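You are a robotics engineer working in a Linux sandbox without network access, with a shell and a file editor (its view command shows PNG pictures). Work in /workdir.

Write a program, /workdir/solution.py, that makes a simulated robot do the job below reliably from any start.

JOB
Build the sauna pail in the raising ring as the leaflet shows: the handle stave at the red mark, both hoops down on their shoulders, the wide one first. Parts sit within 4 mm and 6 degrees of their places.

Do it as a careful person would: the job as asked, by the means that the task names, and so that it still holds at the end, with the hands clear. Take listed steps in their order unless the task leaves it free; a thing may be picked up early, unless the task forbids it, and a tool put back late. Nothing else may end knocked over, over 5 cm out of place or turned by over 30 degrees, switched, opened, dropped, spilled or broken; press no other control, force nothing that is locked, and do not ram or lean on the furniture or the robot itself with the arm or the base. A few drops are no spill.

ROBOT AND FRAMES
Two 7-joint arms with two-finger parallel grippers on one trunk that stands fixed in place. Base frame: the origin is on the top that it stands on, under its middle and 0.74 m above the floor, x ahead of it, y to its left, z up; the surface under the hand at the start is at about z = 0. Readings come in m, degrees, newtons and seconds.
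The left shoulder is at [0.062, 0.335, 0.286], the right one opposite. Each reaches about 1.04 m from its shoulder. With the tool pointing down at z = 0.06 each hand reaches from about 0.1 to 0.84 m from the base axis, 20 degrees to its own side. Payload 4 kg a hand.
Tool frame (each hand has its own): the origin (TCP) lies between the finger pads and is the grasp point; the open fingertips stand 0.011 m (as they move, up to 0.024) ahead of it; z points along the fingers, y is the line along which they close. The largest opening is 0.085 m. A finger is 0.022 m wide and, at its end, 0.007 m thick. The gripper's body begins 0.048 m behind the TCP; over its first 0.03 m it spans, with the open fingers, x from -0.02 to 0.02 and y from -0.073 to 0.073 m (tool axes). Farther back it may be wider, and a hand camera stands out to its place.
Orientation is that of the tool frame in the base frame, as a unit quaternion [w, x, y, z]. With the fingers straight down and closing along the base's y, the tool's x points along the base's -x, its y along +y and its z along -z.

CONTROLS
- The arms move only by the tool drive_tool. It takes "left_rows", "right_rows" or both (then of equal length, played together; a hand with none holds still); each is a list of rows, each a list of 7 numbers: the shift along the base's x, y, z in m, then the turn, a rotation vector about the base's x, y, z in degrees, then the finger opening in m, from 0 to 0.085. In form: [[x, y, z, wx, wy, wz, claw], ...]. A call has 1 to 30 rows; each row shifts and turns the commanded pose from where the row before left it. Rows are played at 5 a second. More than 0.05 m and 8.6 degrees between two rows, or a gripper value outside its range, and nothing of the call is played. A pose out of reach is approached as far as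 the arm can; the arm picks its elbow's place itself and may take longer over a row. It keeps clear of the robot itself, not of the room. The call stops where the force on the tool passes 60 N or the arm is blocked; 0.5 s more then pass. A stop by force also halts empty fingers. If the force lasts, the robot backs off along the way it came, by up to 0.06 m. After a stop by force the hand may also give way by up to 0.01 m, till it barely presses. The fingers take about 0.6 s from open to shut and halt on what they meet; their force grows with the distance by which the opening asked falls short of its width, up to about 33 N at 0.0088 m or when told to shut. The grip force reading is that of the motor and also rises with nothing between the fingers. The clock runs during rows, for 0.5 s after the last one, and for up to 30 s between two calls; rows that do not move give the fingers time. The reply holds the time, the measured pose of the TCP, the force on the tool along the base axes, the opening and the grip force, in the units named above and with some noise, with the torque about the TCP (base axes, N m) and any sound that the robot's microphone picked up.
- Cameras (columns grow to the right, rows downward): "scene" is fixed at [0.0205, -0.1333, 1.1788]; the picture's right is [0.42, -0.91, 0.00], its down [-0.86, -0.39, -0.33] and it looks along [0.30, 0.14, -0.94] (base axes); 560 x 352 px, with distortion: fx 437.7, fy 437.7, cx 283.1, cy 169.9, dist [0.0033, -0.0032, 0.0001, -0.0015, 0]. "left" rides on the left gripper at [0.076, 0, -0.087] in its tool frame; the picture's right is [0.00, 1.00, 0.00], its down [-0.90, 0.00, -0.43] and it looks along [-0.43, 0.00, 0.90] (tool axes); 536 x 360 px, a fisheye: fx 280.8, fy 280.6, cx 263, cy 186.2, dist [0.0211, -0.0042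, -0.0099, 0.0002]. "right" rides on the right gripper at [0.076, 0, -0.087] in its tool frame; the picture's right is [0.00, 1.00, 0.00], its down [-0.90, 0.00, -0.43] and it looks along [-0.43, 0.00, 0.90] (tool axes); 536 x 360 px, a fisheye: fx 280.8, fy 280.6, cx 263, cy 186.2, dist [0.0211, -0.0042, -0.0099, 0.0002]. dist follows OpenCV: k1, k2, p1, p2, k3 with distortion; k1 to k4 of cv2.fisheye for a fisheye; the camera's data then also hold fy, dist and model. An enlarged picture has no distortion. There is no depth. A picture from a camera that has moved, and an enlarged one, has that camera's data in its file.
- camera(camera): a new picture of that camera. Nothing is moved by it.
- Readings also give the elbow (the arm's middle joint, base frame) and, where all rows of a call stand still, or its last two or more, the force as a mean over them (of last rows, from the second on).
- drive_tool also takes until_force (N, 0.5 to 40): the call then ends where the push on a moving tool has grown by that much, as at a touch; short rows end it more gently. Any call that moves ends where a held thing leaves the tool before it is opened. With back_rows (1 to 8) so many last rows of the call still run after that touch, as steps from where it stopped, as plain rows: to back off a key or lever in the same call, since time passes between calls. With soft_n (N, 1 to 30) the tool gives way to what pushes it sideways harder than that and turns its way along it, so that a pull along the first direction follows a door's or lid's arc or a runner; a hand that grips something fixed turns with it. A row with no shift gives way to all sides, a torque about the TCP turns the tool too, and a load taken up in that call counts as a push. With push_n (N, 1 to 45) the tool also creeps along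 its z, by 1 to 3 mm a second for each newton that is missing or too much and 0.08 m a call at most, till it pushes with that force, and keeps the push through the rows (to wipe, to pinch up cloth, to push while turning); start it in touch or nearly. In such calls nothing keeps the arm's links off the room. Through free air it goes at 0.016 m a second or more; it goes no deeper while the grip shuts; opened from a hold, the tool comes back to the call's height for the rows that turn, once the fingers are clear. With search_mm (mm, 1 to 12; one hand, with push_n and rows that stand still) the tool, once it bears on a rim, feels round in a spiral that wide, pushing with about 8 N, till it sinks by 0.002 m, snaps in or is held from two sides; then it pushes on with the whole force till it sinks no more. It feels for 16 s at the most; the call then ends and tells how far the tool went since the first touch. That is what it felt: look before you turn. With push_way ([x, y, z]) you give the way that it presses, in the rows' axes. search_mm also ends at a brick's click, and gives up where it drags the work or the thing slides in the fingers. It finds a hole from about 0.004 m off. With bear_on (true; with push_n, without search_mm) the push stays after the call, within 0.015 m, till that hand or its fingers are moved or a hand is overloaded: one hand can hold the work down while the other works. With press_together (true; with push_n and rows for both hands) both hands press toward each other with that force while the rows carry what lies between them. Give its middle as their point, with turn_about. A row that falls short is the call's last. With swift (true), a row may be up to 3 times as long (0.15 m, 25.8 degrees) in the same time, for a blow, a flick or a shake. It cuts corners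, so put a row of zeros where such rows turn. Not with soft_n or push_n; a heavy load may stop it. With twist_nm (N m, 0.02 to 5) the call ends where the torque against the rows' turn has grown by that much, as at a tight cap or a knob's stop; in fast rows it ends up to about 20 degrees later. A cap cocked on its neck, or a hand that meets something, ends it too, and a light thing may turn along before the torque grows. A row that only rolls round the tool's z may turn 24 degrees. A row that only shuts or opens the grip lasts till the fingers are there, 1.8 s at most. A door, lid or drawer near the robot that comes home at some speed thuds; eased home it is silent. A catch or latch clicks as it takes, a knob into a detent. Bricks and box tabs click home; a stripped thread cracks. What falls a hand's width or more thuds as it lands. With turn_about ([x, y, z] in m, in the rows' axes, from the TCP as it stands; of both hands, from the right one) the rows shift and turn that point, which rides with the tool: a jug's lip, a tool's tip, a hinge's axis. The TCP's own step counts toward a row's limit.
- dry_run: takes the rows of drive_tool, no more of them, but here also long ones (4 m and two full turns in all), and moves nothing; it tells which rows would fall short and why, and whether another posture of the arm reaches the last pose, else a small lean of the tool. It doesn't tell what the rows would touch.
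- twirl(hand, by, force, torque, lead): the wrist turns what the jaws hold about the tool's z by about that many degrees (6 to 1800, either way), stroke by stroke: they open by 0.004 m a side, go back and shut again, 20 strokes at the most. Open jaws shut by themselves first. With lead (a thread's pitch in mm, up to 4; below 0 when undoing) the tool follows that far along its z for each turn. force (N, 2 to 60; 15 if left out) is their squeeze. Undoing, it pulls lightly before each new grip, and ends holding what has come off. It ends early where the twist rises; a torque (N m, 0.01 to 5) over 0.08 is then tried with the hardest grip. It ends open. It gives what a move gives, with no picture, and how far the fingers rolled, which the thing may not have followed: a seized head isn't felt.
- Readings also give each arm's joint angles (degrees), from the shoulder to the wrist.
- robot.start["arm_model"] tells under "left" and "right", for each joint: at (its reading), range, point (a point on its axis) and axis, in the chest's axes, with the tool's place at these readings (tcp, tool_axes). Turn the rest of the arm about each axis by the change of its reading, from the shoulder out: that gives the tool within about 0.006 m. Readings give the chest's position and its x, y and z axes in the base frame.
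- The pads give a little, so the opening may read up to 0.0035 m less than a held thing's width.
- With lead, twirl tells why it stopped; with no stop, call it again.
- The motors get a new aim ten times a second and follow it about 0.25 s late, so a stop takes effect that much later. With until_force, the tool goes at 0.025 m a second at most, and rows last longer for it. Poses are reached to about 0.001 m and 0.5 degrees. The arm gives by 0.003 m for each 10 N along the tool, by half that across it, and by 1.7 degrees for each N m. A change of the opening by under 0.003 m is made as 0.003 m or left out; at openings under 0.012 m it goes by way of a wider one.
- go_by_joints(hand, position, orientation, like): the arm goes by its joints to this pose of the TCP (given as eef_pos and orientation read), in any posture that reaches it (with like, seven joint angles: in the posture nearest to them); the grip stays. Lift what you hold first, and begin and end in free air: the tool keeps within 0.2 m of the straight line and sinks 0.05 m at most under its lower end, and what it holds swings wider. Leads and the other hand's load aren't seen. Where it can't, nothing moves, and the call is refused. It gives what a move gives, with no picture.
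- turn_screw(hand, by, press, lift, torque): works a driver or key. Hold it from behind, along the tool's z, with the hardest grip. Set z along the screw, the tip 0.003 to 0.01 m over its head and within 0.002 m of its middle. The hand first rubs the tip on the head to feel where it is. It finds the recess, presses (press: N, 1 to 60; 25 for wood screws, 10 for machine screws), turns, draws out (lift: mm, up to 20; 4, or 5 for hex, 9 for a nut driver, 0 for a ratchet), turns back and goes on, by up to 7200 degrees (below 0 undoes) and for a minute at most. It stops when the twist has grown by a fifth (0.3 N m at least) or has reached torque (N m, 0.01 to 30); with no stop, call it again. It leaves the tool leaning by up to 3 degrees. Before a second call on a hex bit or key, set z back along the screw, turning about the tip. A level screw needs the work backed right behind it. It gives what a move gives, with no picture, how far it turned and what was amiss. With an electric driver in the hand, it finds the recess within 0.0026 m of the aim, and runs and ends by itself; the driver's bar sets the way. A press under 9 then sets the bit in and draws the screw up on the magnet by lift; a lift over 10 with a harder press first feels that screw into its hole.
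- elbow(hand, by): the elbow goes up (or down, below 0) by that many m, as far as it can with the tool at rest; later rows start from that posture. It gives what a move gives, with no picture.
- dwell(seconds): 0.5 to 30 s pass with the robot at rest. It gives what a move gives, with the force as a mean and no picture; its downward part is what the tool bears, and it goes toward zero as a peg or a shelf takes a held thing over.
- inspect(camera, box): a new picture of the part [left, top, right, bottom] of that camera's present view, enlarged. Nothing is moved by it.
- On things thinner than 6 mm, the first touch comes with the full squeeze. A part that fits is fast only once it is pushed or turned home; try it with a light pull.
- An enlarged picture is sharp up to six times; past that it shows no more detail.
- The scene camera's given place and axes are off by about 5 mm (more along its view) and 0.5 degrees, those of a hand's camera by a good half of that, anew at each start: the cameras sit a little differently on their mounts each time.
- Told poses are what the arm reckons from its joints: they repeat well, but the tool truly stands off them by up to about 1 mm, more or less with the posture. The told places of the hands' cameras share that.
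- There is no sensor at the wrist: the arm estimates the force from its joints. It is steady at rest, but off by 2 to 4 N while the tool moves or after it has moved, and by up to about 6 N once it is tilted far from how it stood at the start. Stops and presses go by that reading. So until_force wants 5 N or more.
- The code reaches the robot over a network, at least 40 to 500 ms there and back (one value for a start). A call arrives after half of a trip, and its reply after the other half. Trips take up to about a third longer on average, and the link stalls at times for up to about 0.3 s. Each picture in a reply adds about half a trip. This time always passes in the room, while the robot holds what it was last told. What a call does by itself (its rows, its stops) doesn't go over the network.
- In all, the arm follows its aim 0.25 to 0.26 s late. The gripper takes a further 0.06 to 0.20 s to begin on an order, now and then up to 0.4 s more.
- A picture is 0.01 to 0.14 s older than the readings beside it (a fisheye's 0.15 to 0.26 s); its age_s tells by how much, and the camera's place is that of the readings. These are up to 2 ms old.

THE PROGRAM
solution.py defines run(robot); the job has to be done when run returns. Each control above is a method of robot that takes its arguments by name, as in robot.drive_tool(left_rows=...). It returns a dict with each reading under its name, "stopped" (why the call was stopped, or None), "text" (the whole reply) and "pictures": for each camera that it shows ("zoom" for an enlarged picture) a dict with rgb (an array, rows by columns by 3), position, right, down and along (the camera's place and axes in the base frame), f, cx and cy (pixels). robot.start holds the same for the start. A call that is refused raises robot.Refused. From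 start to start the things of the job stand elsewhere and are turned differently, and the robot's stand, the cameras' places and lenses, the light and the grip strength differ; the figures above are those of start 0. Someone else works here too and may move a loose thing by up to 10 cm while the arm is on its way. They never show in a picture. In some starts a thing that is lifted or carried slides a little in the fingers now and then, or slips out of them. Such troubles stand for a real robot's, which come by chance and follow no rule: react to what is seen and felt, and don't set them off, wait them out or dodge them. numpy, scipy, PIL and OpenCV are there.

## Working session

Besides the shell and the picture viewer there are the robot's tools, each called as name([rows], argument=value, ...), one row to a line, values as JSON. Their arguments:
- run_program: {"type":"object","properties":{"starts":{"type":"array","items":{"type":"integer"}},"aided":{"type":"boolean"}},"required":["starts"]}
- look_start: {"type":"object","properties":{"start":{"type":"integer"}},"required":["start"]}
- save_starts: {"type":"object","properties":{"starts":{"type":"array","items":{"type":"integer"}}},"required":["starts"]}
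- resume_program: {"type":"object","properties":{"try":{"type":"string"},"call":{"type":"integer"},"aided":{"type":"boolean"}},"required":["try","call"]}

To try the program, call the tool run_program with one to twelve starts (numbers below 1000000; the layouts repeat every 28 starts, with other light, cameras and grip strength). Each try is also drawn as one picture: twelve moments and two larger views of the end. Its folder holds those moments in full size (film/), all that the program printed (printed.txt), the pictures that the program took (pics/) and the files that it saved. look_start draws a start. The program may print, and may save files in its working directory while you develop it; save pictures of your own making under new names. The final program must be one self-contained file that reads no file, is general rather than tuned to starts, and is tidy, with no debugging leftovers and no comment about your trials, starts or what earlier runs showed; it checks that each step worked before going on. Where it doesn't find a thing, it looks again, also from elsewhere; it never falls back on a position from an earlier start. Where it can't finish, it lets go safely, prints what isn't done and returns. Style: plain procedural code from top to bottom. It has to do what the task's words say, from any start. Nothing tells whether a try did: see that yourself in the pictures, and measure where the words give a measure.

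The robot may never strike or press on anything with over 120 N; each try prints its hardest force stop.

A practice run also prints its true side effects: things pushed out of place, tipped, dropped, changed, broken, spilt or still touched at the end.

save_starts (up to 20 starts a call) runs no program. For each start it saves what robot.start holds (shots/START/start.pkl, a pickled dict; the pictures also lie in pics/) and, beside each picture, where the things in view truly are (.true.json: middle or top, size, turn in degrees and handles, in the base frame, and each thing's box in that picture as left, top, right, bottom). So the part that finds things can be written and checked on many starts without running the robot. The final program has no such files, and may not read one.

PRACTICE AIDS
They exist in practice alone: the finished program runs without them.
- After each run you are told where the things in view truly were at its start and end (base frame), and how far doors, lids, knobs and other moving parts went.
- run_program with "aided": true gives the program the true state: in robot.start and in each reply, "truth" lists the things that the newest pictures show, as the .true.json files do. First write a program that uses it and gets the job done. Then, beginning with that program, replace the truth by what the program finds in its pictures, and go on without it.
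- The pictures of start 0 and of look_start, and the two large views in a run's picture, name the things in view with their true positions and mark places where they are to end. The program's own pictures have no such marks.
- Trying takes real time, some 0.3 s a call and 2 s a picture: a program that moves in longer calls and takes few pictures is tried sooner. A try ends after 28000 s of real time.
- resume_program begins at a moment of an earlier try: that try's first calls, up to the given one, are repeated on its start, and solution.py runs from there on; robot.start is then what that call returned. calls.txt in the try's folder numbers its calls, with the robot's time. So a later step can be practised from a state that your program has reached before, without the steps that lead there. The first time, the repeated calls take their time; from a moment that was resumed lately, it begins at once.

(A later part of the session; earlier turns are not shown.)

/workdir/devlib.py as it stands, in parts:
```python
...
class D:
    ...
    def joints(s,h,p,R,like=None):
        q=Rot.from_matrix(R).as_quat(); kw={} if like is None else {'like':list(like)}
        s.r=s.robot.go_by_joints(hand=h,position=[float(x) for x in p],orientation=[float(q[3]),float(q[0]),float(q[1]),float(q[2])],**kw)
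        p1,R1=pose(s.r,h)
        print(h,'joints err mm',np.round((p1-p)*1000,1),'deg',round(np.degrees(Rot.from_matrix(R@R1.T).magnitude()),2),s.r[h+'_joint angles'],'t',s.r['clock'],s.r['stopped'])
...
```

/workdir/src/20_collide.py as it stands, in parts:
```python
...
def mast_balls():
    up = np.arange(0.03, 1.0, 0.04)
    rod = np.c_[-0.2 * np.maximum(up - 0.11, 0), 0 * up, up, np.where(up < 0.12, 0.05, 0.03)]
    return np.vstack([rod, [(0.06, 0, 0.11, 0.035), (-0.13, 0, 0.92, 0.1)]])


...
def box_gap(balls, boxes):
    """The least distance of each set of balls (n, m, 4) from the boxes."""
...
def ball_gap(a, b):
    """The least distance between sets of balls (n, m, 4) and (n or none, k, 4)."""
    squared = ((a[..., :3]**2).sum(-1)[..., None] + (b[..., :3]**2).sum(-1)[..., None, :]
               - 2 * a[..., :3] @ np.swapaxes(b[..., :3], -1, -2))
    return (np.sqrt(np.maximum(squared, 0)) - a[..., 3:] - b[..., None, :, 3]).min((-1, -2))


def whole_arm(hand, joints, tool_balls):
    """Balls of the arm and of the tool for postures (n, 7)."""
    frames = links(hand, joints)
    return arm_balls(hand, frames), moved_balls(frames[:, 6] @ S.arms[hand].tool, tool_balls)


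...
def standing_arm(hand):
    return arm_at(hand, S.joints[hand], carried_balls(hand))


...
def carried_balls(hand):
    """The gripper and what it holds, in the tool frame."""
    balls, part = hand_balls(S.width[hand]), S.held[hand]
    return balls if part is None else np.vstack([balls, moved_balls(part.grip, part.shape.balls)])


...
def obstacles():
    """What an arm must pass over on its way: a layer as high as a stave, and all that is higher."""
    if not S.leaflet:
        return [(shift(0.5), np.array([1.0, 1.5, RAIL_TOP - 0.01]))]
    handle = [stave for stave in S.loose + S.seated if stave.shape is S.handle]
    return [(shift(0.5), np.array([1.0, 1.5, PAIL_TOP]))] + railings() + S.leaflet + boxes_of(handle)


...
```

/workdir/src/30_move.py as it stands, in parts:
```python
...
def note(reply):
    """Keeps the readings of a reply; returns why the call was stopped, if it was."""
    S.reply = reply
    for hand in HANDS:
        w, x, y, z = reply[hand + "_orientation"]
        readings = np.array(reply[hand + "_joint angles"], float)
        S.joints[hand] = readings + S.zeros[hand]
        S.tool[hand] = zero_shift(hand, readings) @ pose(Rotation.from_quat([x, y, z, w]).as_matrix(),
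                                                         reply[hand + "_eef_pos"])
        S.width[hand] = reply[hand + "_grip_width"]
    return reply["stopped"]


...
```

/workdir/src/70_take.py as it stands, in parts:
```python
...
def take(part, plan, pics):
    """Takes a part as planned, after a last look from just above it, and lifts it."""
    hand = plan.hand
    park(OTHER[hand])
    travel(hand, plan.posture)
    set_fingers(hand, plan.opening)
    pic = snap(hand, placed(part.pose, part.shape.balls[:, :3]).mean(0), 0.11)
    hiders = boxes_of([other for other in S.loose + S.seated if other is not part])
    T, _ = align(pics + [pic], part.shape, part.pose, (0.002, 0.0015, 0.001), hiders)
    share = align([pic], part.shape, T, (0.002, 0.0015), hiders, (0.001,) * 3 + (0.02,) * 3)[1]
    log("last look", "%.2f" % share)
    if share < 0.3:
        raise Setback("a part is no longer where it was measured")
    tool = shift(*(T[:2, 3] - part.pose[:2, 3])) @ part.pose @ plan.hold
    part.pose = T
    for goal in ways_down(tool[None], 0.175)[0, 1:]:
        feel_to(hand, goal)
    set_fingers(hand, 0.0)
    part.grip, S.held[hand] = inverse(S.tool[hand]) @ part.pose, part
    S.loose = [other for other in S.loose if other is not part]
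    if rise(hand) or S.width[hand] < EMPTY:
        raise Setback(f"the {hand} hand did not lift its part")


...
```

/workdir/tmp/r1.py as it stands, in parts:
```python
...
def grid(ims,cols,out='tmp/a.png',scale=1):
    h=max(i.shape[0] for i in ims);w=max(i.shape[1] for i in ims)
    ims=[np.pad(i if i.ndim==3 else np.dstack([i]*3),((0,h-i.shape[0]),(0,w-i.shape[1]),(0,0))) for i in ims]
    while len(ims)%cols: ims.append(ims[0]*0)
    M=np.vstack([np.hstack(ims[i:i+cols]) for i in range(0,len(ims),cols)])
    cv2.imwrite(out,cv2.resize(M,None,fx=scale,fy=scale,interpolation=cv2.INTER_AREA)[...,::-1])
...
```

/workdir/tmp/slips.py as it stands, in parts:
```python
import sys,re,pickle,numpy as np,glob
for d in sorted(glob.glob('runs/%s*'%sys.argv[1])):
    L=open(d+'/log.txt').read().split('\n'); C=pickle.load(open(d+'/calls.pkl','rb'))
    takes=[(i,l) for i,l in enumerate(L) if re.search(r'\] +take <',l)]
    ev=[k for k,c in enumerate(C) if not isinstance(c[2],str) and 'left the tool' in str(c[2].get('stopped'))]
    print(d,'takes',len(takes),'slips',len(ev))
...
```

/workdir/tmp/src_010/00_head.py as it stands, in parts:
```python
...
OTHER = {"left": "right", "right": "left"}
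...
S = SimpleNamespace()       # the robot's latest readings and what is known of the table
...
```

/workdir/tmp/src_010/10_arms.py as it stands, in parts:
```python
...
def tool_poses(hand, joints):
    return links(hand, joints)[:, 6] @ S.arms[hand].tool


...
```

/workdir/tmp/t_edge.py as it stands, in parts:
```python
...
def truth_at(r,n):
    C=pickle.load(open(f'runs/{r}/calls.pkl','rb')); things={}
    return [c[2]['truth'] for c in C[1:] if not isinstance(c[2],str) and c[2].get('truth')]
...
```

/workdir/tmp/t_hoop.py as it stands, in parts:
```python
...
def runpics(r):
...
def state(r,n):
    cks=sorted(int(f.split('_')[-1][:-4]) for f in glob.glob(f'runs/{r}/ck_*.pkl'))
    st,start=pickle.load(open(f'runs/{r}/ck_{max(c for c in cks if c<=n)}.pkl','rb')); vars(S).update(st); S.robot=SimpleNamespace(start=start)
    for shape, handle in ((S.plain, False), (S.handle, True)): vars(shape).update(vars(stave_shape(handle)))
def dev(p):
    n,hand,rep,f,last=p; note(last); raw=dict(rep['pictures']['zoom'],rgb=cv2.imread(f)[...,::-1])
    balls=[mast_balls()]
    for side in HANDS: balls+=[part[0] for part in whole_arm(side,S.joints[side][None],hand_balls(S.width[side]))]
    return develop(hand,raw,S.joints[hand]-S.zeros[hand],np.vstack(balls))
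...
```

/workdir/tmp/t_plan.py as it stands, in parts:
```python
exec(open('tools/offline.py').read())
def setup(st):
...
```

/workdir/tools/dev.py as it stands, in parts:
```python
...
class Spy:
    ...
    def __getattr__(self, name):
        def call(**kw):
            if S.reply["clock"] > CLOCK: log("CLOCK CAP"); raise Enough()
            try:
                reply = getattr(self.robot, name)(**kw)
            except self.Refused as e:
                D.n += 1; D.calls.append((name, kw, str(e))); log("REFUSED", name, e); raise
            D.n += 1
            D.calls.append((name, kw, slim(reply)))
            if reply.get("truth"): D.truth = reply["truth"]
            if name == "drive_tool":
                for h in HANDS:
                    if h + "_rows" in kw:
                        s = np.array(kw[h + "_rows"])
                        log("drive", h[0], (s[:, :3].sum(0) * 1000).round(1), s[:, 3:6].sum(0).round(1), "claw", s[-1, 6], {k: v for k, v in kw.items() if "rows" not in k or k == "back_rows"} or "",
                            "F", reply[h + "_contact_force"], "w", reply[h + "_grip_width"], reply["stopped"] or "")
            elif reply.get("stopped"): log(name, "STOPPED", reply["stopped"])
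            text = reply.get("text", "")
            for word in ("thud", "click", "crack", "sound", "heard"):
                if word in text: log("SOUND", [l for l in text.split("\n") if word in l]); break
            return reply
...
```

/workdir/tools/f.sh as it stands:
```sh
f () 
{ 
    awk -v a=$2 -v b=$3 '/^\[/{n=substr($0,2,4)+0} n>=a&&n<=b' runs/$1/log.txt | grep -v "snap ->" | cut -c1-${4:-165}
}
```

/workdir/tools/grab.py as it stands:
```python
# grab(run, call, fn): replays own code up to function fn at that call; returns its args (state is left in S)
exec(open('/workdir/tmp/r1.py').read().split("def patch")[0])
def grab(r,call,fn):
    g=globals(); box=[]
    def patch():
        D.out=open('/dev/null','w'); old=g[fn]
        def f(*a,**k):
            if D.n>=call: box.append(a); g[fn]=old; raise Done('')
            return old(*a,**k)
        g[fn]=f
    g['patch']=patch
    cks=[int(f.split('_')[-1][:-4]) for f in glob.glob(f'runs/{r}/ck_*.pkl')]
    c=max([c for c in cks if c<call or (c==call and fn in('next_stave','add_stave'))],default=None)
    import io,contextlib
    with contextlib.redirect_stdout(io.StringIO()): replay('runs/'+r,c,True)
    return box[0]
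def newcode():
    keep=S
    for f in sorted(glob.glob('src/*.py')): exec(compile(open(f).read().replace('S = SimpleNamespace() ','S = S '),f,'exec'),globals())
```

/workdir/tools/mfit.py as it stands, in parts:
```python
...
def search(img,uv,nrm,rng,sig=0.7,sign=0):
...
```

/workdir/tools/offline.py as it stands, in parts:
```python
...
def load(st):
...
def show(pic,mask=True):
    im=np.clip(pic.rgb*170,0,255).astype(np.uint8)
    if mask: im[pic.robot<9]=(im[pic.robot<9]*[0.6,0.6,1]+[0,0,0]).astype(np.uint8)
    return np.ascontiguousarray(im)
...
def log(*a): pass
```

View /workdir/tmp/a.png

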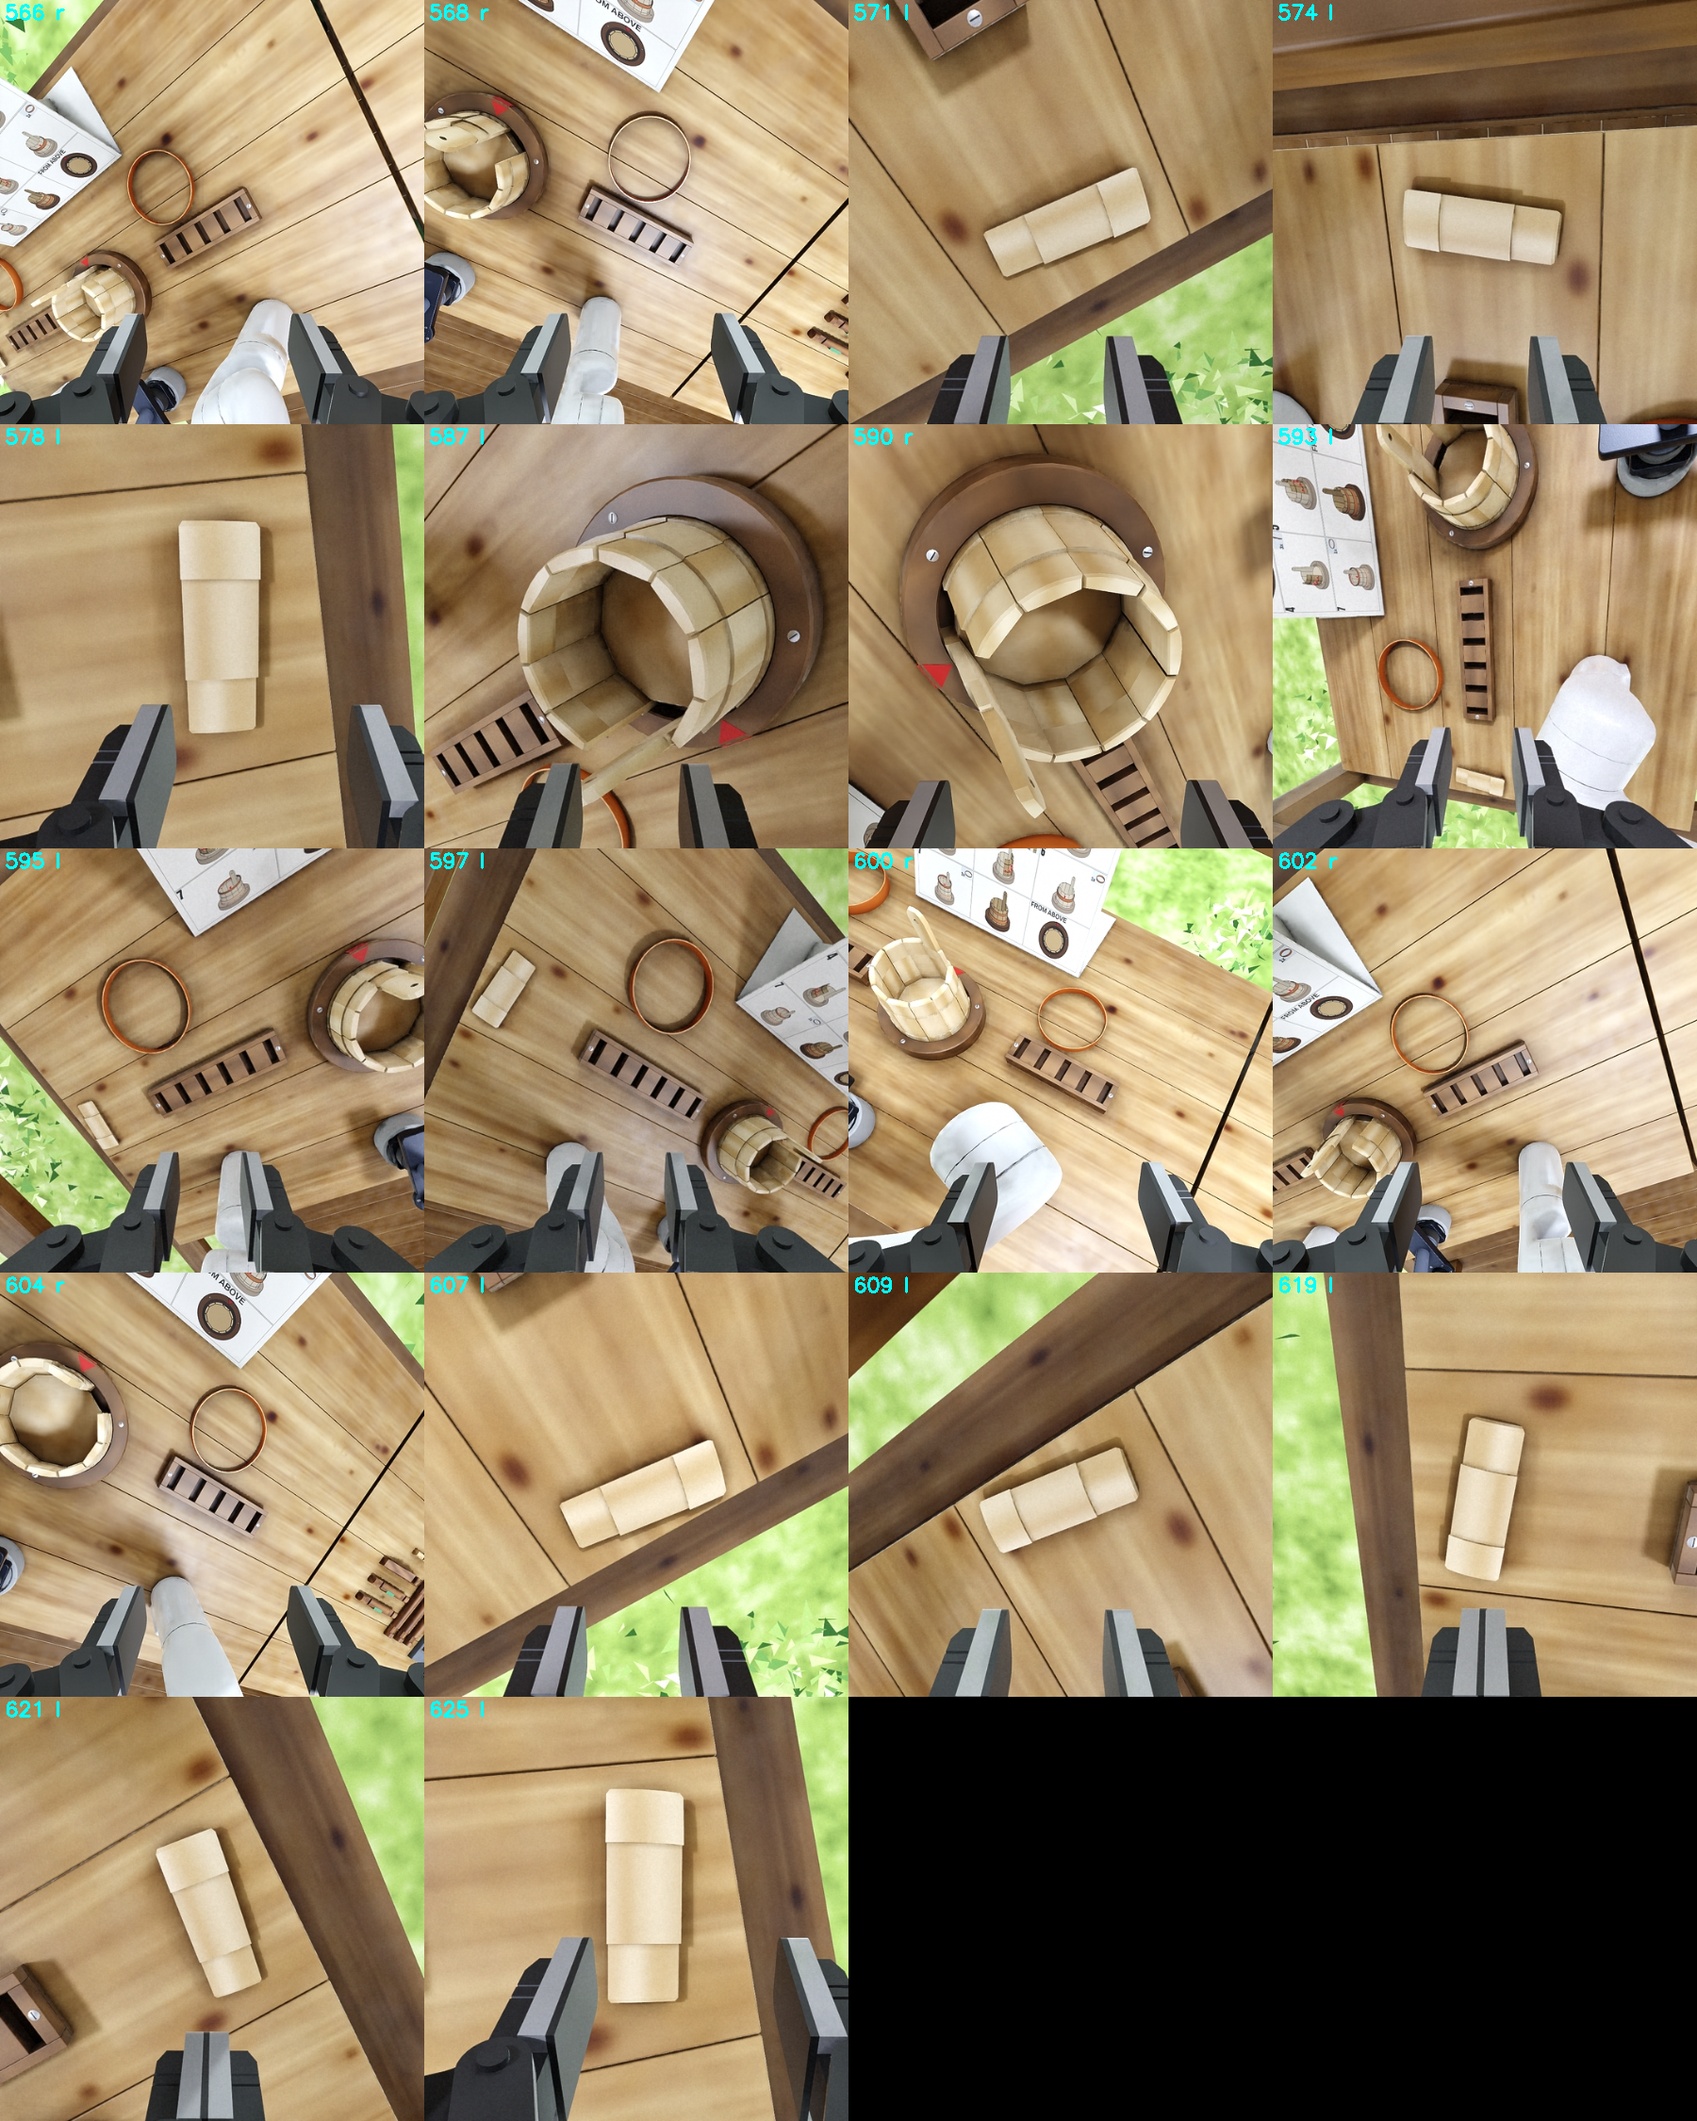

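```bash
cd /workdir && cat > tmp/takes.py <<'E'
exec(open('tools/offline.py').read())
import re
rows=[]
for folder in sorted(glob.glob('runs/%s*'%sys.argv[1])):
    L=open(folder+'/log.txt').read().split('\n'); C=pickle.load(open(folder+'/calls.pkl','rb'))
    cks=sorted(int(f.split('_')[-1][:-4]) for f in glob.glob(folder+'/ck_*.pkl')); seen=set()
    for i,l in enumerate(L):
        m=re.match(r'\[ *(\d+) +([\d.]+)\] take <(stave|handle) \[(.*?)\] z(.*?)> <plan (\w+) open (\S+) cost (\S+) (direct)?',l)
        if not m or m[9] or float(m[2])>3000: continue
        n=int(m[1]); p=np.array(m[4].split(),float); hand=m[6]
        key=tuple((p/0.004).round())
        if key in seen: continue
        seen.add(key)
        blk=L[i+1:i+16]; cl=[b for b in blk if 'drive' in b and '[0. 0. 0.] [0. 0. 0.] claw 0.0 ' in b]
        if not cl or any('last look' not in b and 'SETBACK' in b for b in blk[:blk.index(cl[0])]): continue
        k=int(cl[0][1:5]); rep=C[k][2]; w,x,y,z=rep[hand+'_orientation']; R=Rotation.from_quat([x,y,z,w]).as_matrix()
        st=re.search(r'> (\d\.\d+) truth.*tilt (\d+)',L[i-1]); rest=blk[blk.index(cl[0])+1:][:5]
        cg=[re.search(r'-> (\S+) mm (\S+) deg',b) for b in rest if 'check_grip ->' in b]
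        ww=re.search(r' w (\S+)',rest[0])[1]
        pitch=np.degrees(np.arcsin(abs(R[2,0]))); roll=np.degrees(np.arcsin(abs(R[2,1])))
        res='LEFT' if 'left the tool' in rest[0] else 'FAIL' if any('SETBACK' in b for b in rest[:2]) else '%s/%s'%cg[0].groups() if cg else '?'
        bad=res in('LEFT','FAIL','?') or float(cg[0][2])>4 or float(cg[0][1])>4
        rows.append((bad,'%s %4d %s z%.3f sh %s tilt %3s open %s cost %4s pitch %2.0f roll %2.0f Fz %5.1f w %.4f %s %s'%(folder[5:],n,m[3][0],p[2],st[1],st[2],m[7],m[8],pitch,roll,rep[hand+'_contact_force'][2],rep[hand+'_grip_width'],ww,res),pitch,roll,p[2],int(st[2])))
print(len(rows),'takes')
for r in rows:
    if r[0] or r[2]>20 or r[3]>4: print('*' if r[0] else ' ',r[1])
E
python3 tmp/takes.py 010
```

```text
128 takes
* 010_start28   41 h z0.007 sh 0.81 tilt  95 open 0.056 cost  4.2 pitch  2 roll  2 Fz   1.0 w 0.0380 0.038 4.1/1.5
  010_start28  289 s z0.019 sh 0.51 tilt  78 open 0.060 cost -0.1 pitch 25 roll 13 Fz   2.5 w 0.0424 0.0424 1.6/2.1
  010_start28  373 s z0.007 sh 0.79 tilt  95 open 0.060 cost -0.1 pitch  1 roll  4 Fz   2.6 w 0.0412 0.0412 1.1/1.3
* 010_start29  118 s z0.064 sh 0.60 tilt   0 open 0.023 cost  0.5 pitch 45 roll  3 Fz   0.1 w 0.0120 0.012 5.5/2.8
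  010_start29  212 s z0.063 sh 0.61 tilt   0 open 0.059 cost  3.9 pitch 41 roll  0 Fz   0.4 w 0.0407 0.0407 1.0/1.2
  010_start29  248 s z0.065 sh 0.49 tilt   0 open 0.031 cost  5.2 pitch 45 roll  3 Fz   1.9 w 0.0111 0.0111 2.0/2.6
  010_start29  361 s z0.008 sh 0.59 tilt  95 open 0.060 cost  4.7 pitch  0 roll  5 Fz   3.4 w 0.0412 0.0412 2.0/2.7
* 010_start29  431 s z0.008 sh 0.58 tilt  95 open 0.060 cost  4.5 pitch  1 roll  5 Fz   6.0 w 0.0407 0.0407 2.7/5.7
  010_start29  462 s z0.008 sh 0.68 tilt  95 open 0.060 cost  4.4 pitch  0 roll  5 Fz   3.3 w 0.0412 0.0412 2.2/2.6
* 010_start29  528 s z0.007 sh 0.66 tilt  95 open 0.060 cost  4.1 pitch  1 roll  2 Fz   2.3 w 0.0412 0.0412 ?
* 010_start30   44 h z0.007 sh 0.87 tilt  95 open 0.056 cost -1.1 pitch  1 roll  3 Fz   2.8 w 0.0382 0.0 LEFT
* 010_start30  217 s z0.010 sh 0.42 tilt  95 open 0.045 cost  8.6 pitch 42 roll 19 Fz  13.9 w 0.0176 0.0094 15.7/14.3
  010_start30  421 s z0.008 sh 0.81 tilt  95 open 0.061 cost  3.3 pitch 13 roll  5 Fz   1.7 w 0.0425 0.0425 1.6/1.7
  010_start30  464 s z0.007 sh 0.83 tilt  95 open 0.052 cost  1.7 pitch 14 roll  4 Fz   2.4 w 0.0410 0.041 0.9/2.3
  010_start31   79 s z0.008 sh 0.73 tilt  95 open 0.053 cost  2.2 pitch  1 roll  6 Fz  -0.7 w 0.0424 0.0424 0.4/1.2
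* 010_start31  120 s z0.064 sh 0.43 tilt   0 open 0.031 cost  1.2 pitch 43 roll  4 Fz  -1.1 w 0.0115 0.0115 8.8/11.8
  010_start31  359 s z0.007 sh 0.81 tilt  95 open 0.045 cost  4.1 pitch 13 roll  4 Fz   3.0 w 0.0407 0.0407 1.2/0.9
* 010_start31  398 s z0.008 sh 0.68 tilt  95 open 0.061 cost  4.5 pitch 44 roll  3 Fz   0.9 w 0.0000 0.0 FAIL
* 010_start31  432 s z0.007 sh 0.83 tilt  95 open 0.061 cost  6.0 pitch 31 roll  4 Fz   0.6 w 0.0412 0.0412 6.2/4.7
* 010_start32   87 s z0.018 sh 0.69 tilt  89 open 0.047 cost  6.9 pitch  1 roll 23 Fz  -3.4 w 0.0396 0.0396 3.4/4.3
  010_start32  205 s z0.013 sh 0.53 tilt  95 open 0.059 cost  0.7 pitch  3 roll  5 Fz  -0.9 w 0.0408 0.0408 3.9/2.9
* 010_start32  242 s z0.041 sh 0.77 tilt  55 open 0.059 cost -0.8 pitch 16 roll  1 Fz   0.2 w 0.0411 0.0408 9.0/28.4
* 010_start32  425 s z0.007 sh 0.75 tilt  95 open 0.060 cost  4.1 pitch 17 roll  4 Fz  -2.0 w 0.0408 0.0408 1.4/4.4
* 010_start32  467 s z0.007 sh 0.69 tilt  95 open 0.060 cost  0.7 pitch 14 roll  4 Fz  -2.8 w 0.0411 0.0411 1.6/4.1
* 010_start33   42 h z0.008 sh 0.77 tilt  95 open 0.056 cost  1.8 pitch  1 roll  3 Fz  -0.2 w 0.0380 0.038 6.0/1.4
  010_start33  496 s z0.007 sh 0.85 tilt  95 open 0.060 cost -0.4 pitch  1 roll  4 Fz  -1.0 w 0.0412 0.0412 0.4/1.4
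  010_start33  794 s z0.006 sh 0.83 tilt  87 open 0.047 cost  2.1 pitch  0 roll  5 Fz  -0.9 w 0.0423 0.0423 0.7/1.4
* 010_start33  862 s z0.007 sh 0.75 tilt  87 open 0.053 cost  0.6 pitch  0 roll  1 Fz   1.6 w 0.0429 0.0429 ?
* 010_start34  156 s z0.028 sh 0.61 tilt  69 open 0.059 cost  0.9 pitch 10 roll  4 Fz  18.9 w 0.0408 0.0408 7.4/3.0
  010_start34  197 s z0.015 sh 0.85 tilt  78 open 0.059 cost  2.7 pitch  6 roll 11 Fz   1.4 w 0.0396 0.0396 0.7/0.8
  010_start34  560 s z0.007 sh 0.80 tilt  87 open 0.059 cost  3.5 pitch 16 roll  6 Fz   1.3 w 0.0404 0.0404 1.3/1.2
  010_start35  169 s z0.066 sh 0.58 tilt   0 open 0.059 cost  5.5 pitch 48 roll  0 Fz  -0.7 w 0.0407 0.0407 1.4/1.0
* 010_start35  228 s z0.007 sh 0.70 tilt  95 open 0.060 cost  0.1 pitch  1 roll  4 Fz   3.4 w 0.0412 0.0 LEFT
  010_start35  385 s z0.007 sh 0.75 tilt  95 open 0.047 cost  2.7 pitch 14 roll  4 Fz   2.5 w 0.0423 0.0423 2.0/1.4
  010_start35  423 s z0.007 sh 0.76 tilt  95 open 0.045 cost  4.0 pitch  1 roll  5 Fz   2.4 w 0.0405 0.0405 1.7/1.0
* 010_start35  464 s z0.007 sh 0.85 tilt  95 open 0.059 cost -0.3 pitch 16 roll  0 Fz   0.4 w 0.0407 0.0407 4.6/2.5
  010_start35  506 s z0.007 sh 0.65 tilt  95 open 0.061 cost  3.5 pitch 29 roll  4 Fz   3.7 w 0.0423 0.0423 2.0/2.6
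* 010_start36   70 h z0.007 sh 0.81 tilt  95 open 0.042 cost  5.5 pitch  1 roll  3 Fz   2.2 w 0.0381 0.0381 4.8/2.6
* 010_start36  158 s z0.065 sh 0.48 tilt   0 open 0.031 cost  0.7 pitch 43 roll  3 Fz  -0.8 w 0.0121 0.0121 20.2/0.9
* 010_start36  266 s z0.018 sh 0.83 tilt  82 open 0.060 cost  2.4 pitch 11 roll  0 Fz  -0.3 w 0.0411 0.0408 1.3/5.4
  010_start36  311 s z0.008 sh 0.65 tilt  95 open 0.059 cost  4.1 pitch  1 roll  5 Fz   1.6 w 0.0405 0.0405 1.0/2.0
* 010_start36  457 s z0.008 sh 0.70 tilt  95 open 0.060 cost  2.6 pitch 28 roll  4 Fz   0.8 w 0.0411 0.0411 8.6/7.7
* 010_start36  506 s z0.008 sh 0.82 tilt  95 open 0.060 cost  2.2 pitch  2 roll  4 Fz   2.4 w 0.0411 0.0411 4.1/1.9
* 010_start36  574 s z0.007 sh 0.81 tilt  87 open 0.045 cost  6.0 pitch 15 roll 12 Fz  15.0 w 0.0000 0.0 LEFT
* 010_start36  621 s z0.006 sh 0.61 tilt  87 open 0.045 cost  8.7 pitch 30 roll 12 Fz  19.8 w 0.0228 0.0 LEFT
* 010_start38  327 s z0.008 sh 0.83 tilt  95 open 0.059 cost  2.6 pitch 17 roll  4 Fz   7.1 w 0.0400 0.04 4.9/6.6
  010_start38  407 s z0.008 sh 0.79 tilt  95 open 0.045 cost  4.3 pitch  1 roll  4 Fz  -1.1 w 0.0405 0.0405 1.8/1.5
* 010_start38  463 s z0.007 sh 0.78 tilt  87 open 0.051 cost  1.3 pitch 16 roll  1 Fz   1.0 w 0.0412 0.0412 ?
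  010_start40  265 s z0.024 sh 0.68 tilt  70 open 0.060 cost  1.8 pitch 17 roll  8 Fz  -1.2 w 0.0408 0.0408 0.9/1.5
  010_start40  315 s z0.006 sh 0.74 tilt  87 open 0.059 cost  1.5 pitch 29 roll  0 Fz   5.0 w 0.0408 0.0408 2.2/1.4
* 010_start40  352 s z0.007 sh 0.85 tilt  87 open 0.061 cost  3.5 pitch 31 roll  5 Fz  -1.5 w 0.0424 0.0424 10.7/11.9
  010_start40  384 s z0.029 sh 0.78 tilt  64 open 0.060 cost -1.4 pitch  7 roll  6 Fz  -1.6 w 0.0413 0.0413 0.4/0.2
* 010_start40  466 s z0.011 sh 0.43 tilt  95 open 0.059 cost  1.4 pitch  6 roll  5 Fz   1.6 w 0.0397 0.0397 6.6/6.2
* 010_start41   45 h z0.031 sh 0.75 tilt  86 open 0.056 cost -1.3 pitch 15 roll  2 Fz   1.7 w 0.0344 0.0 LEFT
* 010_start41  115 s z0.064 sh 0.63 tilt   0 open 0.027 cost  1.4 pitch 45 roll  4 Fz  -0.2 w 0.0115 0.0115 8.9/5.9
  010_start41  242 s z0.007 sh 0.74 tilt  95 open 0.060 cost  4.8 pitch  2 roll  4 Fz  -0.8 w 0.0412 0.0412 1.3/1.0
  010_start41  661 s z0.007 sh 0.78 tilt  95 open 0.061 cost  2.5 pitch  1 roll  4 Fz   0.5 w 0.0424 0.0424 1.0/1.7
  010_start41  724 s z0.007 sh 0.86 tilt  95 open 0.059 cost  6.6 pitch 31 roll  4 Fz  -2.4 w 0.0403 0.0403 0.4/1.1
```

```bash
cd /workdir && . tools/f.sh; f 010_start33 395 416 170; f 010_start33 118 166 170 | grep -v "^      <"
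```

```text
[ 395 1244.1]   drive r [  0.4   0.2 -34.9] [ 0.1 -0.1 -0.1] claw 0.06 {'until_force': 15} F [-0.5, 1.9, -0.3] w 0.0612 
[ 396 1246.1]   drive r [0. 0. 0.] [0. 0. 0.] claw 0.0  F [0.3, -0.3, -0.8] w 0.0412 
[ 397 1247.9]   drive r [  0.    0.  140.9] [0. 0. 0.] claw 0.0 {'until_force': 25} F [-1.1, -0.9, -2.2] w 0.0412 
[ 398 1254.4] check_grip right [pic] array
[ 398 1254.4]   grip share 0.73
[ 398 1254.4] check_grip -> 0.6 mm 0.5 deg truth pail stave [-1. -1.  1.] tilt 87 (mine 90) (0.0s)
[ 398 1254.4] hand_over right
[ 398 1254.4]   plan_handover -> True (0.4s)
[ 402 1263.9]   drive l [0. 0. 0.] [0. 0. 0.] claw 0.036  F [1.3, -0.9, 0.5] w 0.0357 
[ 405 1268.6]   check_grip right [pic,pic] array
[ 405 1268.6]     grip share 0.67
[ 405 1268.6]   check_grip -> 1.5 mm 0.3 deg truth pail stave [-1.  0.  1.] tilt 43 (mine 46) (0.1s)
[ 406 1268.6]   drive l [  1.2 -29.  -28.1] [-0.3 -0.1 -0. ] claw 0.036 {'until_force': 15} F [1.1, 0.6, 2.0] w 0.0357 
[ 407 1272.3]   drive l [  2.2 -28.8 -28. ] [-0.3 -0.1 -0. ] claw 0.036 {'until_force': 10} F [1.0, -0.2, 3.2] w 0.0357 
[ 408 1274.8]   drive l [0. 0. 0.] [0. 0. 0.] claw 0.0  F [2.1, 0.3, 3.7] w 0.0099 
[ 409 1276.3]   drive r [0. 0. 0.] [0. 0. 0.] claw 0.061200000000000004  F [-1.4, -0.4, 0.6] w 0.0615 
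[ 410 1277.7]   drive r [-39.2 -41.7  40.3] [0. 0. 0.] claw 0.061200000000000004 {'until_force': 20} F [-2.0, 0.9, 0.3] w 0.0615 
[ 410 1281.4] seat left
[ 414 1301.2]   !!SETBACK in seat no free way for the right arm
[ 414 1301.2] free_hands
[ 415 1301.2]   drive l [0. 0. 0.] [0. 0. 0.] claw 0.0  F [1.7, -0.5, 0.6] w 0.0096 
[ 415 1302.8]   put_down left
[ 118  428.2]   drive l [-12.1  -8.   -2.5] [ 0.2 -0.2  0.1] claw 0.0 {'until_force': 10} F [1.8, 0.8, -0.1] w 0.0096 
[ 119  429.7]   drive l [ -3.2  -2.2 -32.2] [-0.2  0.2  0.1] claw 0.0 {'until_force': 10} F [1.6, 0.7, 0.6] w 0.0096 
[ 120  430.8]   drive l [-3.2 -2.4  0.9] [-0.2  0.2  0.1] claw 0.0 {'until_force': 25} F [1.6, 0.6, 0.6] w 0.0096 
[ 121  431.7]   drive l [8.8 5.4 3.7] [-0.2  0.2  0.1] claw 0.0 {'until_force': 25} F [1.8, 0.5, 1.7] w 0.0096 
[ 122  433.0]   drive l [ 13.4   9.2 107.2] [ 0.2 -0.1 -0.3] claw 0.0 {'until_force': 25} F [1.9, -0.1, 0.5] w 0.0096 
[ 131  456.4]   check_grip left [pic,pic] array [0.0000,0.0100,0.0100,0.3000]
[ 131  456.4]     grip share 0.56
[ 131  456.4]   check_grip -> 0.2 mm 0.1 deg truth pail stave [ 0.  0. -1.] tilt 0 (mine 4) (0.1s)
[ 132  456.4]   drive l [ -13.6   -8.1 -106.6] [-0.  -0.1 -0.3] claw 0.0 {'until_force': 10} F [0.5, 0.2, 1.0] w 0.0096 
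[ 133  463.7]   drive l [-13.3  -8.7  -3.9] [-0.  -0.1  0.2] claw 0.0 {'until_force': 10} F [0.9, -0.1, -0.1] w 0.0096 
[ 134  465.3]   drive l [ -3.3  -2.4 -33.9] [-0.1 -0.1  0.2] claw 0.0 {'until_force': 10} F [0.8, -0.1, -0.2] w 0.0096 
[ 135  466.2]   drive l [-3.3 -2.4 -1.9] [-0.1 -0.1  0.2] claw 0.0 {'until_force': 25} F [0.9, -0.1, -0.1] w 0.0096 
[ 136  467.1]   drive l [10.2  6.3  1.1] [-0.1 -0.1  0.2] claw 0.0 {'until_force': 25} F [1.8, -0.9, 1.5] w 0.0096 
[ 137  468.3]   drive l [ 13.5   8.  107.6] [-0.  -0.3  0.2] claw 0.0 {'until_force': 25} F [0.6, -0.2, 0.6] w 0.0096 
[ 144  487.1]   check_grip left [pic,pic] array [0.0000,0.0100,0.0100,0.3000]
[ 144  487.1]     grip share 0.57
[ 144  487.1]   check_grip -> 0.1 mm 0.0 deg truth pail stave [ 0.  1. -0.] tilt 0 (mine 4) (0.1s)
[ 145  487.1]   drive l [ -13.4   -9.  -106.9] [0.1 0.1 0.2] claw 0.0 {'until_force': 10} F [0.6, 0.6, 0.8] w 0.0096 
[ 146  494.6]   drive l [-9.9 -8.  -3. ] [-0.   0.1 -0.4] claw 0.0 {'until_force': 10} F [0.6, 0.8, 1.2] w 0.0096 
[ 147  496.1]   drive l [ -0.8  -0.4 -33.3] [0.  0.  0.2] claw 0.0 {'until_force': 10} F [0.6, 0.8, 1.2] w 0.0096 
[ 148  497.0]   drive l [-0.9 -0.4 -1.2] [ 0.1 -0.1  0.2] claw 0.0 {'until_force': 25} F [0.6, 0.8, 1.2] w 0.0096 
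[ 149  497.8]   drive l [9.8 6.6 1.7] [ 0.1 -0.1  0.2] claw 0.0 {'until_force': 25} F [0.7, 1.5, 0.0] w 0.0096 
[ 150  499.1]   drive l [ 13.1   8.8 107.7] [ 0.1 -0.1  0.2] claw 0.0 {'until_force': 25} F [1.0, 1.0, -0.2] w 0.0096 
[ 159  520.9]   check_grip left [pic,pic] array [0.0000,0.0100,0.0100,0.3000]
[ 159  520.9]     grip share 0.57
[ 159  520.9]   check_grip -> 0.3 mm 0.0 deg truth pail stave [-0.  1. -1.] tilt 0 (mine 4) (0.1s)
[ 160  520.9]   drive l [ -12.9   -8.7 -107.5] [-0.   0.   0.2] claw 0.0 {'until_force': 10} F [-0.5, -0.6, 1.2] w 0.0096 
[ 161  528.4]   drive l [-13.3  -9.9  -3.6] [-0.1  0.  -0.1] claw 0.0 {'until_force': 10} F [1.1, 0.7, 0.3] w 0.0096 
[ 162  530.1]   drive l [ -4.1  -3.3 -33.1] [-0.1  0.  -0.3] claw 0.0 {'until_force': 10} F [1.4, 0.6, 0.0] w 0.0096 
[ 163  531.0]   drive l [-4.2 -3.1 -1.6] [-0.1  0.  -0.3] claw 0.0 {'until_force': 25} F [1.5, 0.6, 0.0] w 0.0096 
[ 164  532.0]   drive l [10.6  6.3  1.5] [-0.1  0.  -0.3] claw 0.0 {'until_force': 25} F [0.4, 0.1, 1.4] w 0.0096 
[ 165  533.3]   drive l [ 13.2   9.3 107.3] [-0.1  0.1  0.2] claw 0.0 {'until_force': 25} F [1.2, -0.9, 1.1] w 0.0096 
[ 165  538.3]   !!SETBACK in seat the stave does not go down into the groove
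[ 165  538.3] free_hands
[ 166  538.3]   drive l [0. 0. 0.] [0. 0. 0.] claw 0.0  F [0.8, -0.2, 1.4] w 0.0096 
```

```bash
cd /workdir && cat > tmp/g2.py <<'E'
exec(open('tools/grab.py').read())
for call in (414,651,763):
    hand,goal,_=grab('010_start33',call,'joint_path')
    print(call,hand,S.joints[hand].round(),goal.round(),S.tool[hand][:3,3],tool_poses(hand,goal[None])[0,:3,3], 'other',S.tool[OTHER[hand]][:3,3],S.joints[OTHER[hand]].round())
    balls=carried_balls(hand); other=standing_arm(OTHER[hand]); J=np.array([S.joints[hand],goal])
    arm,tool=whole_arm(hand,J,balls); moving=np.concatenate([arm[:,4:],tool],1)
    print([box_gap(tool,[b]).round(3) for b in obstacles()], box_gap(arm[:,4:],obstacles()), ball_gap(moving,mast_balls()), ball_gap(moving,other))
E
OMP_NUM_THREADS=1 python3 tmp/g2.py
```

```text
414 right [ 87.  -9. 106.  77.   9. 100. 142.] [157.   1.   0. 119.  25. 100.  56.] [ 0.3595 -0.5001  0.4502] [ 0.0265 -0.1745  0.338 ] other [ 0.1816 -0.1353  0.2681] [72. 25. -1. 81. -4. 73.  2.]
[array([1., 1.]), array([1., 1.]), array([1., 1.]), array([1., 1.]), array([1., 1.]), array([0.352, 0.557]), array([1., 1.]), array([1., 1.]), array([1., 1.]), array([1., 1.])] [1. 1.] [0.276  0.0902] [0.1109 0.0616]
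651 right [ 87. -10. 105.  77.  10. 101. 141.] [127.  19.  40. 106.  31.  89.  99.] [ 0.3599 -0.5     0.4498] [ 0.2129 -0.0794  0.3309] other [ 0.3475 -0.1632  0.2683] [65. 40. -2. 57. 13. 86. 54.]
[array([1., 1.]), array([1., 1.]), array([1., 1.]), array([1., 1.]), array([1., 1.]), array([0.349, 0.386]), array([1., 1.]), array([1., 1.]), array([1., 1.]), array([0.423, 0.145])] [1. 1.] [0.2765 0.0228] [0.1427 0.0377]
763 right [ 87.  -9. 106.  77.   9. 100. 142.] [127.  19.  39. 105.  31.  89.  99.] [ 0.3603 -0.4997  0.45  ] [ 0.2128 -0.079   0.3307] other [ 0.3478 -0.1633  0.2684] [65. 40. -2. 57. 13. 86. 54.]
[array([1., 1.]), array([1., 1.]), array([1., 1.]), array([1., 1.]), array([1., 1.]), array([0.351, 0.389]), array([1., 1.]), array([1., 1.]), array([1., 1.]), array([0.422, 0.145])] [1. 1.] [0.2757 0.0228] [0.1407 0.0386]
```

```bash
cd /workdir && python3 - <<'E'
import pickle
C=pickle.load(open('runs/010_start33/calls.pkl','rb'))
for k in (132,133,134):
    print(k,C[k][2]['text'][:1500]); print()
import glob,re,collections
cnt=collections.Counter()
for f in glob.glob('runs/010*/calls.pkl'):
    C=pickle.load(open(f,'rb'))
    for n,c in enumerate(C[1:1200],1):
        if isinstance(c[2],str): cnt['REFUSED '+re.sub(r'[-\d.]+','#',c[2])[:150]]+=1; continue
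        for l in c[2]['text'].split('\n'):
            if not re.match(r'(left|right)_|clock|chest|truth|\s*$',l): cnt[c[0]+' '+re.sub(r'[-\d.]+','#',l)[:200]]+=1
for k,v in cnt.most_common(40): print(v,k)
E
```

```text
132 clock: 463.7
left_eef_pos: [0.3334, -0.0663, 0.1605]
left_orientation: [0.013, 0.872, -0.48, 0.095]
left_contact_force: [0.5, 0.2, 1.0]
left_wrist_torque: [0.02, 0.13, -0.03]
left_grip_width: 0.0096
left_finger_force: 25.6
left_joint angles: [55.8, 26.0, -2.7, 103.5, 8.0, 40.7, -6.0]
left_elbow: [0.168, 0.181, 0.664]
right_eef_pos: [0.2234, -0.0346, 0.3639]
right_orientation: [0.285, -0.22, 0.921, -0.149]
right_contact_force: [-2.0, -0.6, -1.8]
right_wrist_torque: [0.05, -0.44, 0.23]
right_grip_width: 0.0615
right_finger_force: 0.0
right_joint angles: [144.9, 7.7, 59.4, 103.1, 30.6, 81.4, 114.5]
right_elbow: [0.0138, -0.287, 0.702]
left joints allow a turn about the tool's z of: [230.0, -130.0]
chest position: [-0.0, 0.0, 0.2858]
chest axes: [[1.0, 0.0, 0.0], [0.0, 1.0, 0.0], [0.0, 0.0, 1.0]]

133 clock: 465.3
left_eef_pos: [0.3234, -0.0726, 0.1585]
left_orientation: [0.013, 0.872, -0.48, 0.095]
left_contact_force: [0.9, -0.1, -0.1]
left_wrist_torque: [0.04, 0.22, 0.04]
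left_grip_width: 0.0096
left_finger_force: 25.5
left_joint angles: [57.5, 26.2, -2.6, 103.7, 8.3, 40.4, -7.9]
left_elbow: [0.1641, 0.1769, 0.664]
left hand out of reach, approached as far as the arm can: row 5 (row 5: the arm would meet the other arm; short by 0.003 m and 0.0 degrees)
right_eef_pos: [0.2234, -0.0346, 0.3639]
right_orientation: [0.285, -0.22, 0.921, -0.149]
right_contact_force: [-2.1, -0.5, -1.8]
right_wrist_torque: [0.05, -0.46, 0.22]
right_grip_width: 0.0615
right_finger_force: 0.0
right_joint angles: [144.9, 7.7, 59.4, 103.1, 30.6, 81.4, 114.5]
right_elbow: [0.0138, -0.287, 0.702]
left joints allow a turn about the tool's z of: [0.0, -80.0]
chest position: [-0.0, 0.0, 0.2858]
chest axes: [[1.0, 0.0, 0.0], [0.0, 1.0, 0.0], [0.0, 0.0, 1.0]]

134 clock: 466.2
left_eef_pos: [0.3234, -0.0726, 0.1585]
left_orientation: [0.013, 0.872, -0.48, 0.095]
left_contact_force: [0.8, -0.1, -0.2]
left_wrist_torque: [0.03, 0.22, 0.04]
left_grip_width: 0.0096
left_finger_force: 26.2
left_joint angles: [57.5, 26.1, -2.6, 103.7, 8.3, 40.3, -7.9]
left_elbow: [0.1641, 0.1769, 0.664]
left hand out of reach, approached as far as the arm can: row 1 (row 1: the arm would meet the other arm; short by 0.004 m and 0.0 degrees)
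right_eef_pos: [0.2234, -0.0346, 0.3639]
right_orientation: [0.285, -0.22, 0.921, -0.149]
right_contact_force: [-2.1, -0.6, -1.7]
right_wrist_torque: [0.07, -0.45, 0.24]
right_grip_width: 0.0615
right_finger_force: 0.1
right_joint angles: [144.9, 7.7, 59.4, 103.1, 30.6, 81.4, 114.5]
right_elbow: [0.0138, -0.287, 0.702]
left joints allow a turn about the tool's z of: [0.0, -80.0]
chest position: [-0.0, 0.0, 0.2858]
chest axes: [[1.0, 0.0, 0.0], [0.0, 1.0, 0.0], [0.0, 0.0, 1.0]]

2635 inspect # times; it has an f, cx and cy of its own
1945 drive_tool left joints allow a turn about the tool's z of: [#, #]
1212 drive_tool right joints allow a turn about the tool's z of: [#, #]
70 drive_tool stopped in row # (left hand): the force on the tool changed by as much as was asked; the commanded pose now lies on the row's line, as far along as the tool got
38 REFUSED it found no way there; nothing moved
10 drive_tool stopped in row # (left hand): the held thing left the tool; the commanded pose is now the measured one
9 drive_tool stopped in row # (right hand): the force on the tool changed by as much as was asked; the commanded pose now lies on the row's line, as far along as the tool got
9 drive_tool left hand out of reach, approached as far as the arm can: row # (row #: the arm would meet the other arm; short by # m and # degrees)
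5 go_by_joints heard: thud
4 go_by_joints stopped (right hand): the held thing left the tool; the commanded pose is now the measured one
2 drive_tool heard: thud
2 drive_tool stopped in row # (right hand): the held thing left the tool; the commanded pose is now the measured one
1 go_by_joints stopped (left hand): the held thing left the tool; the commanded pose is now the measured one
```

```bash
cd /workdir && cat > tmp/v13.py <<'E'
exec(open('tmp/t_hoop.py').read())
ims=[]
def redness(pic):
    L=np.log(pic.rgb+0.02); red=L[...,0]-L[...,1]; return red-np.median(red)
for r,ns in (('010_start32',(522,524)),('010_start38',(653,655)),('010_start36',(595,602)),('010_start35',(9000,9000))):
    P=runpics(r)
    sel=[p for p in P if ns[0]<=p[0]<=ns[1]][-2:] if ns[0]<9000 else P[-4:-2]
    for p in sel:
        state(r,p[0]); pic=dev(p); print(r,p[0],pic.rgb.shape)
        ims+=[show(pic,False),(np.clip(redness(pic)/0.6,0,1)*255).astype(np.uint8)]
grid(ims,4,scale=0.7)
E
OMP_NUM_THREADS=1 python3 tmp/v13.py
```

```text
010_start32 523 (536, 536, 3)
010_start32 524 (536, 536, 3)
010_start38 654 (536, 536, 3)
010_start38 655 (536, 536, 3)
010_start36 600 (536, 536, 3)
010_start36 602 (536, 536, 3)
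010_start35 727 (536, 536, 3)
010_start35 729 (536, 536, 3)
```

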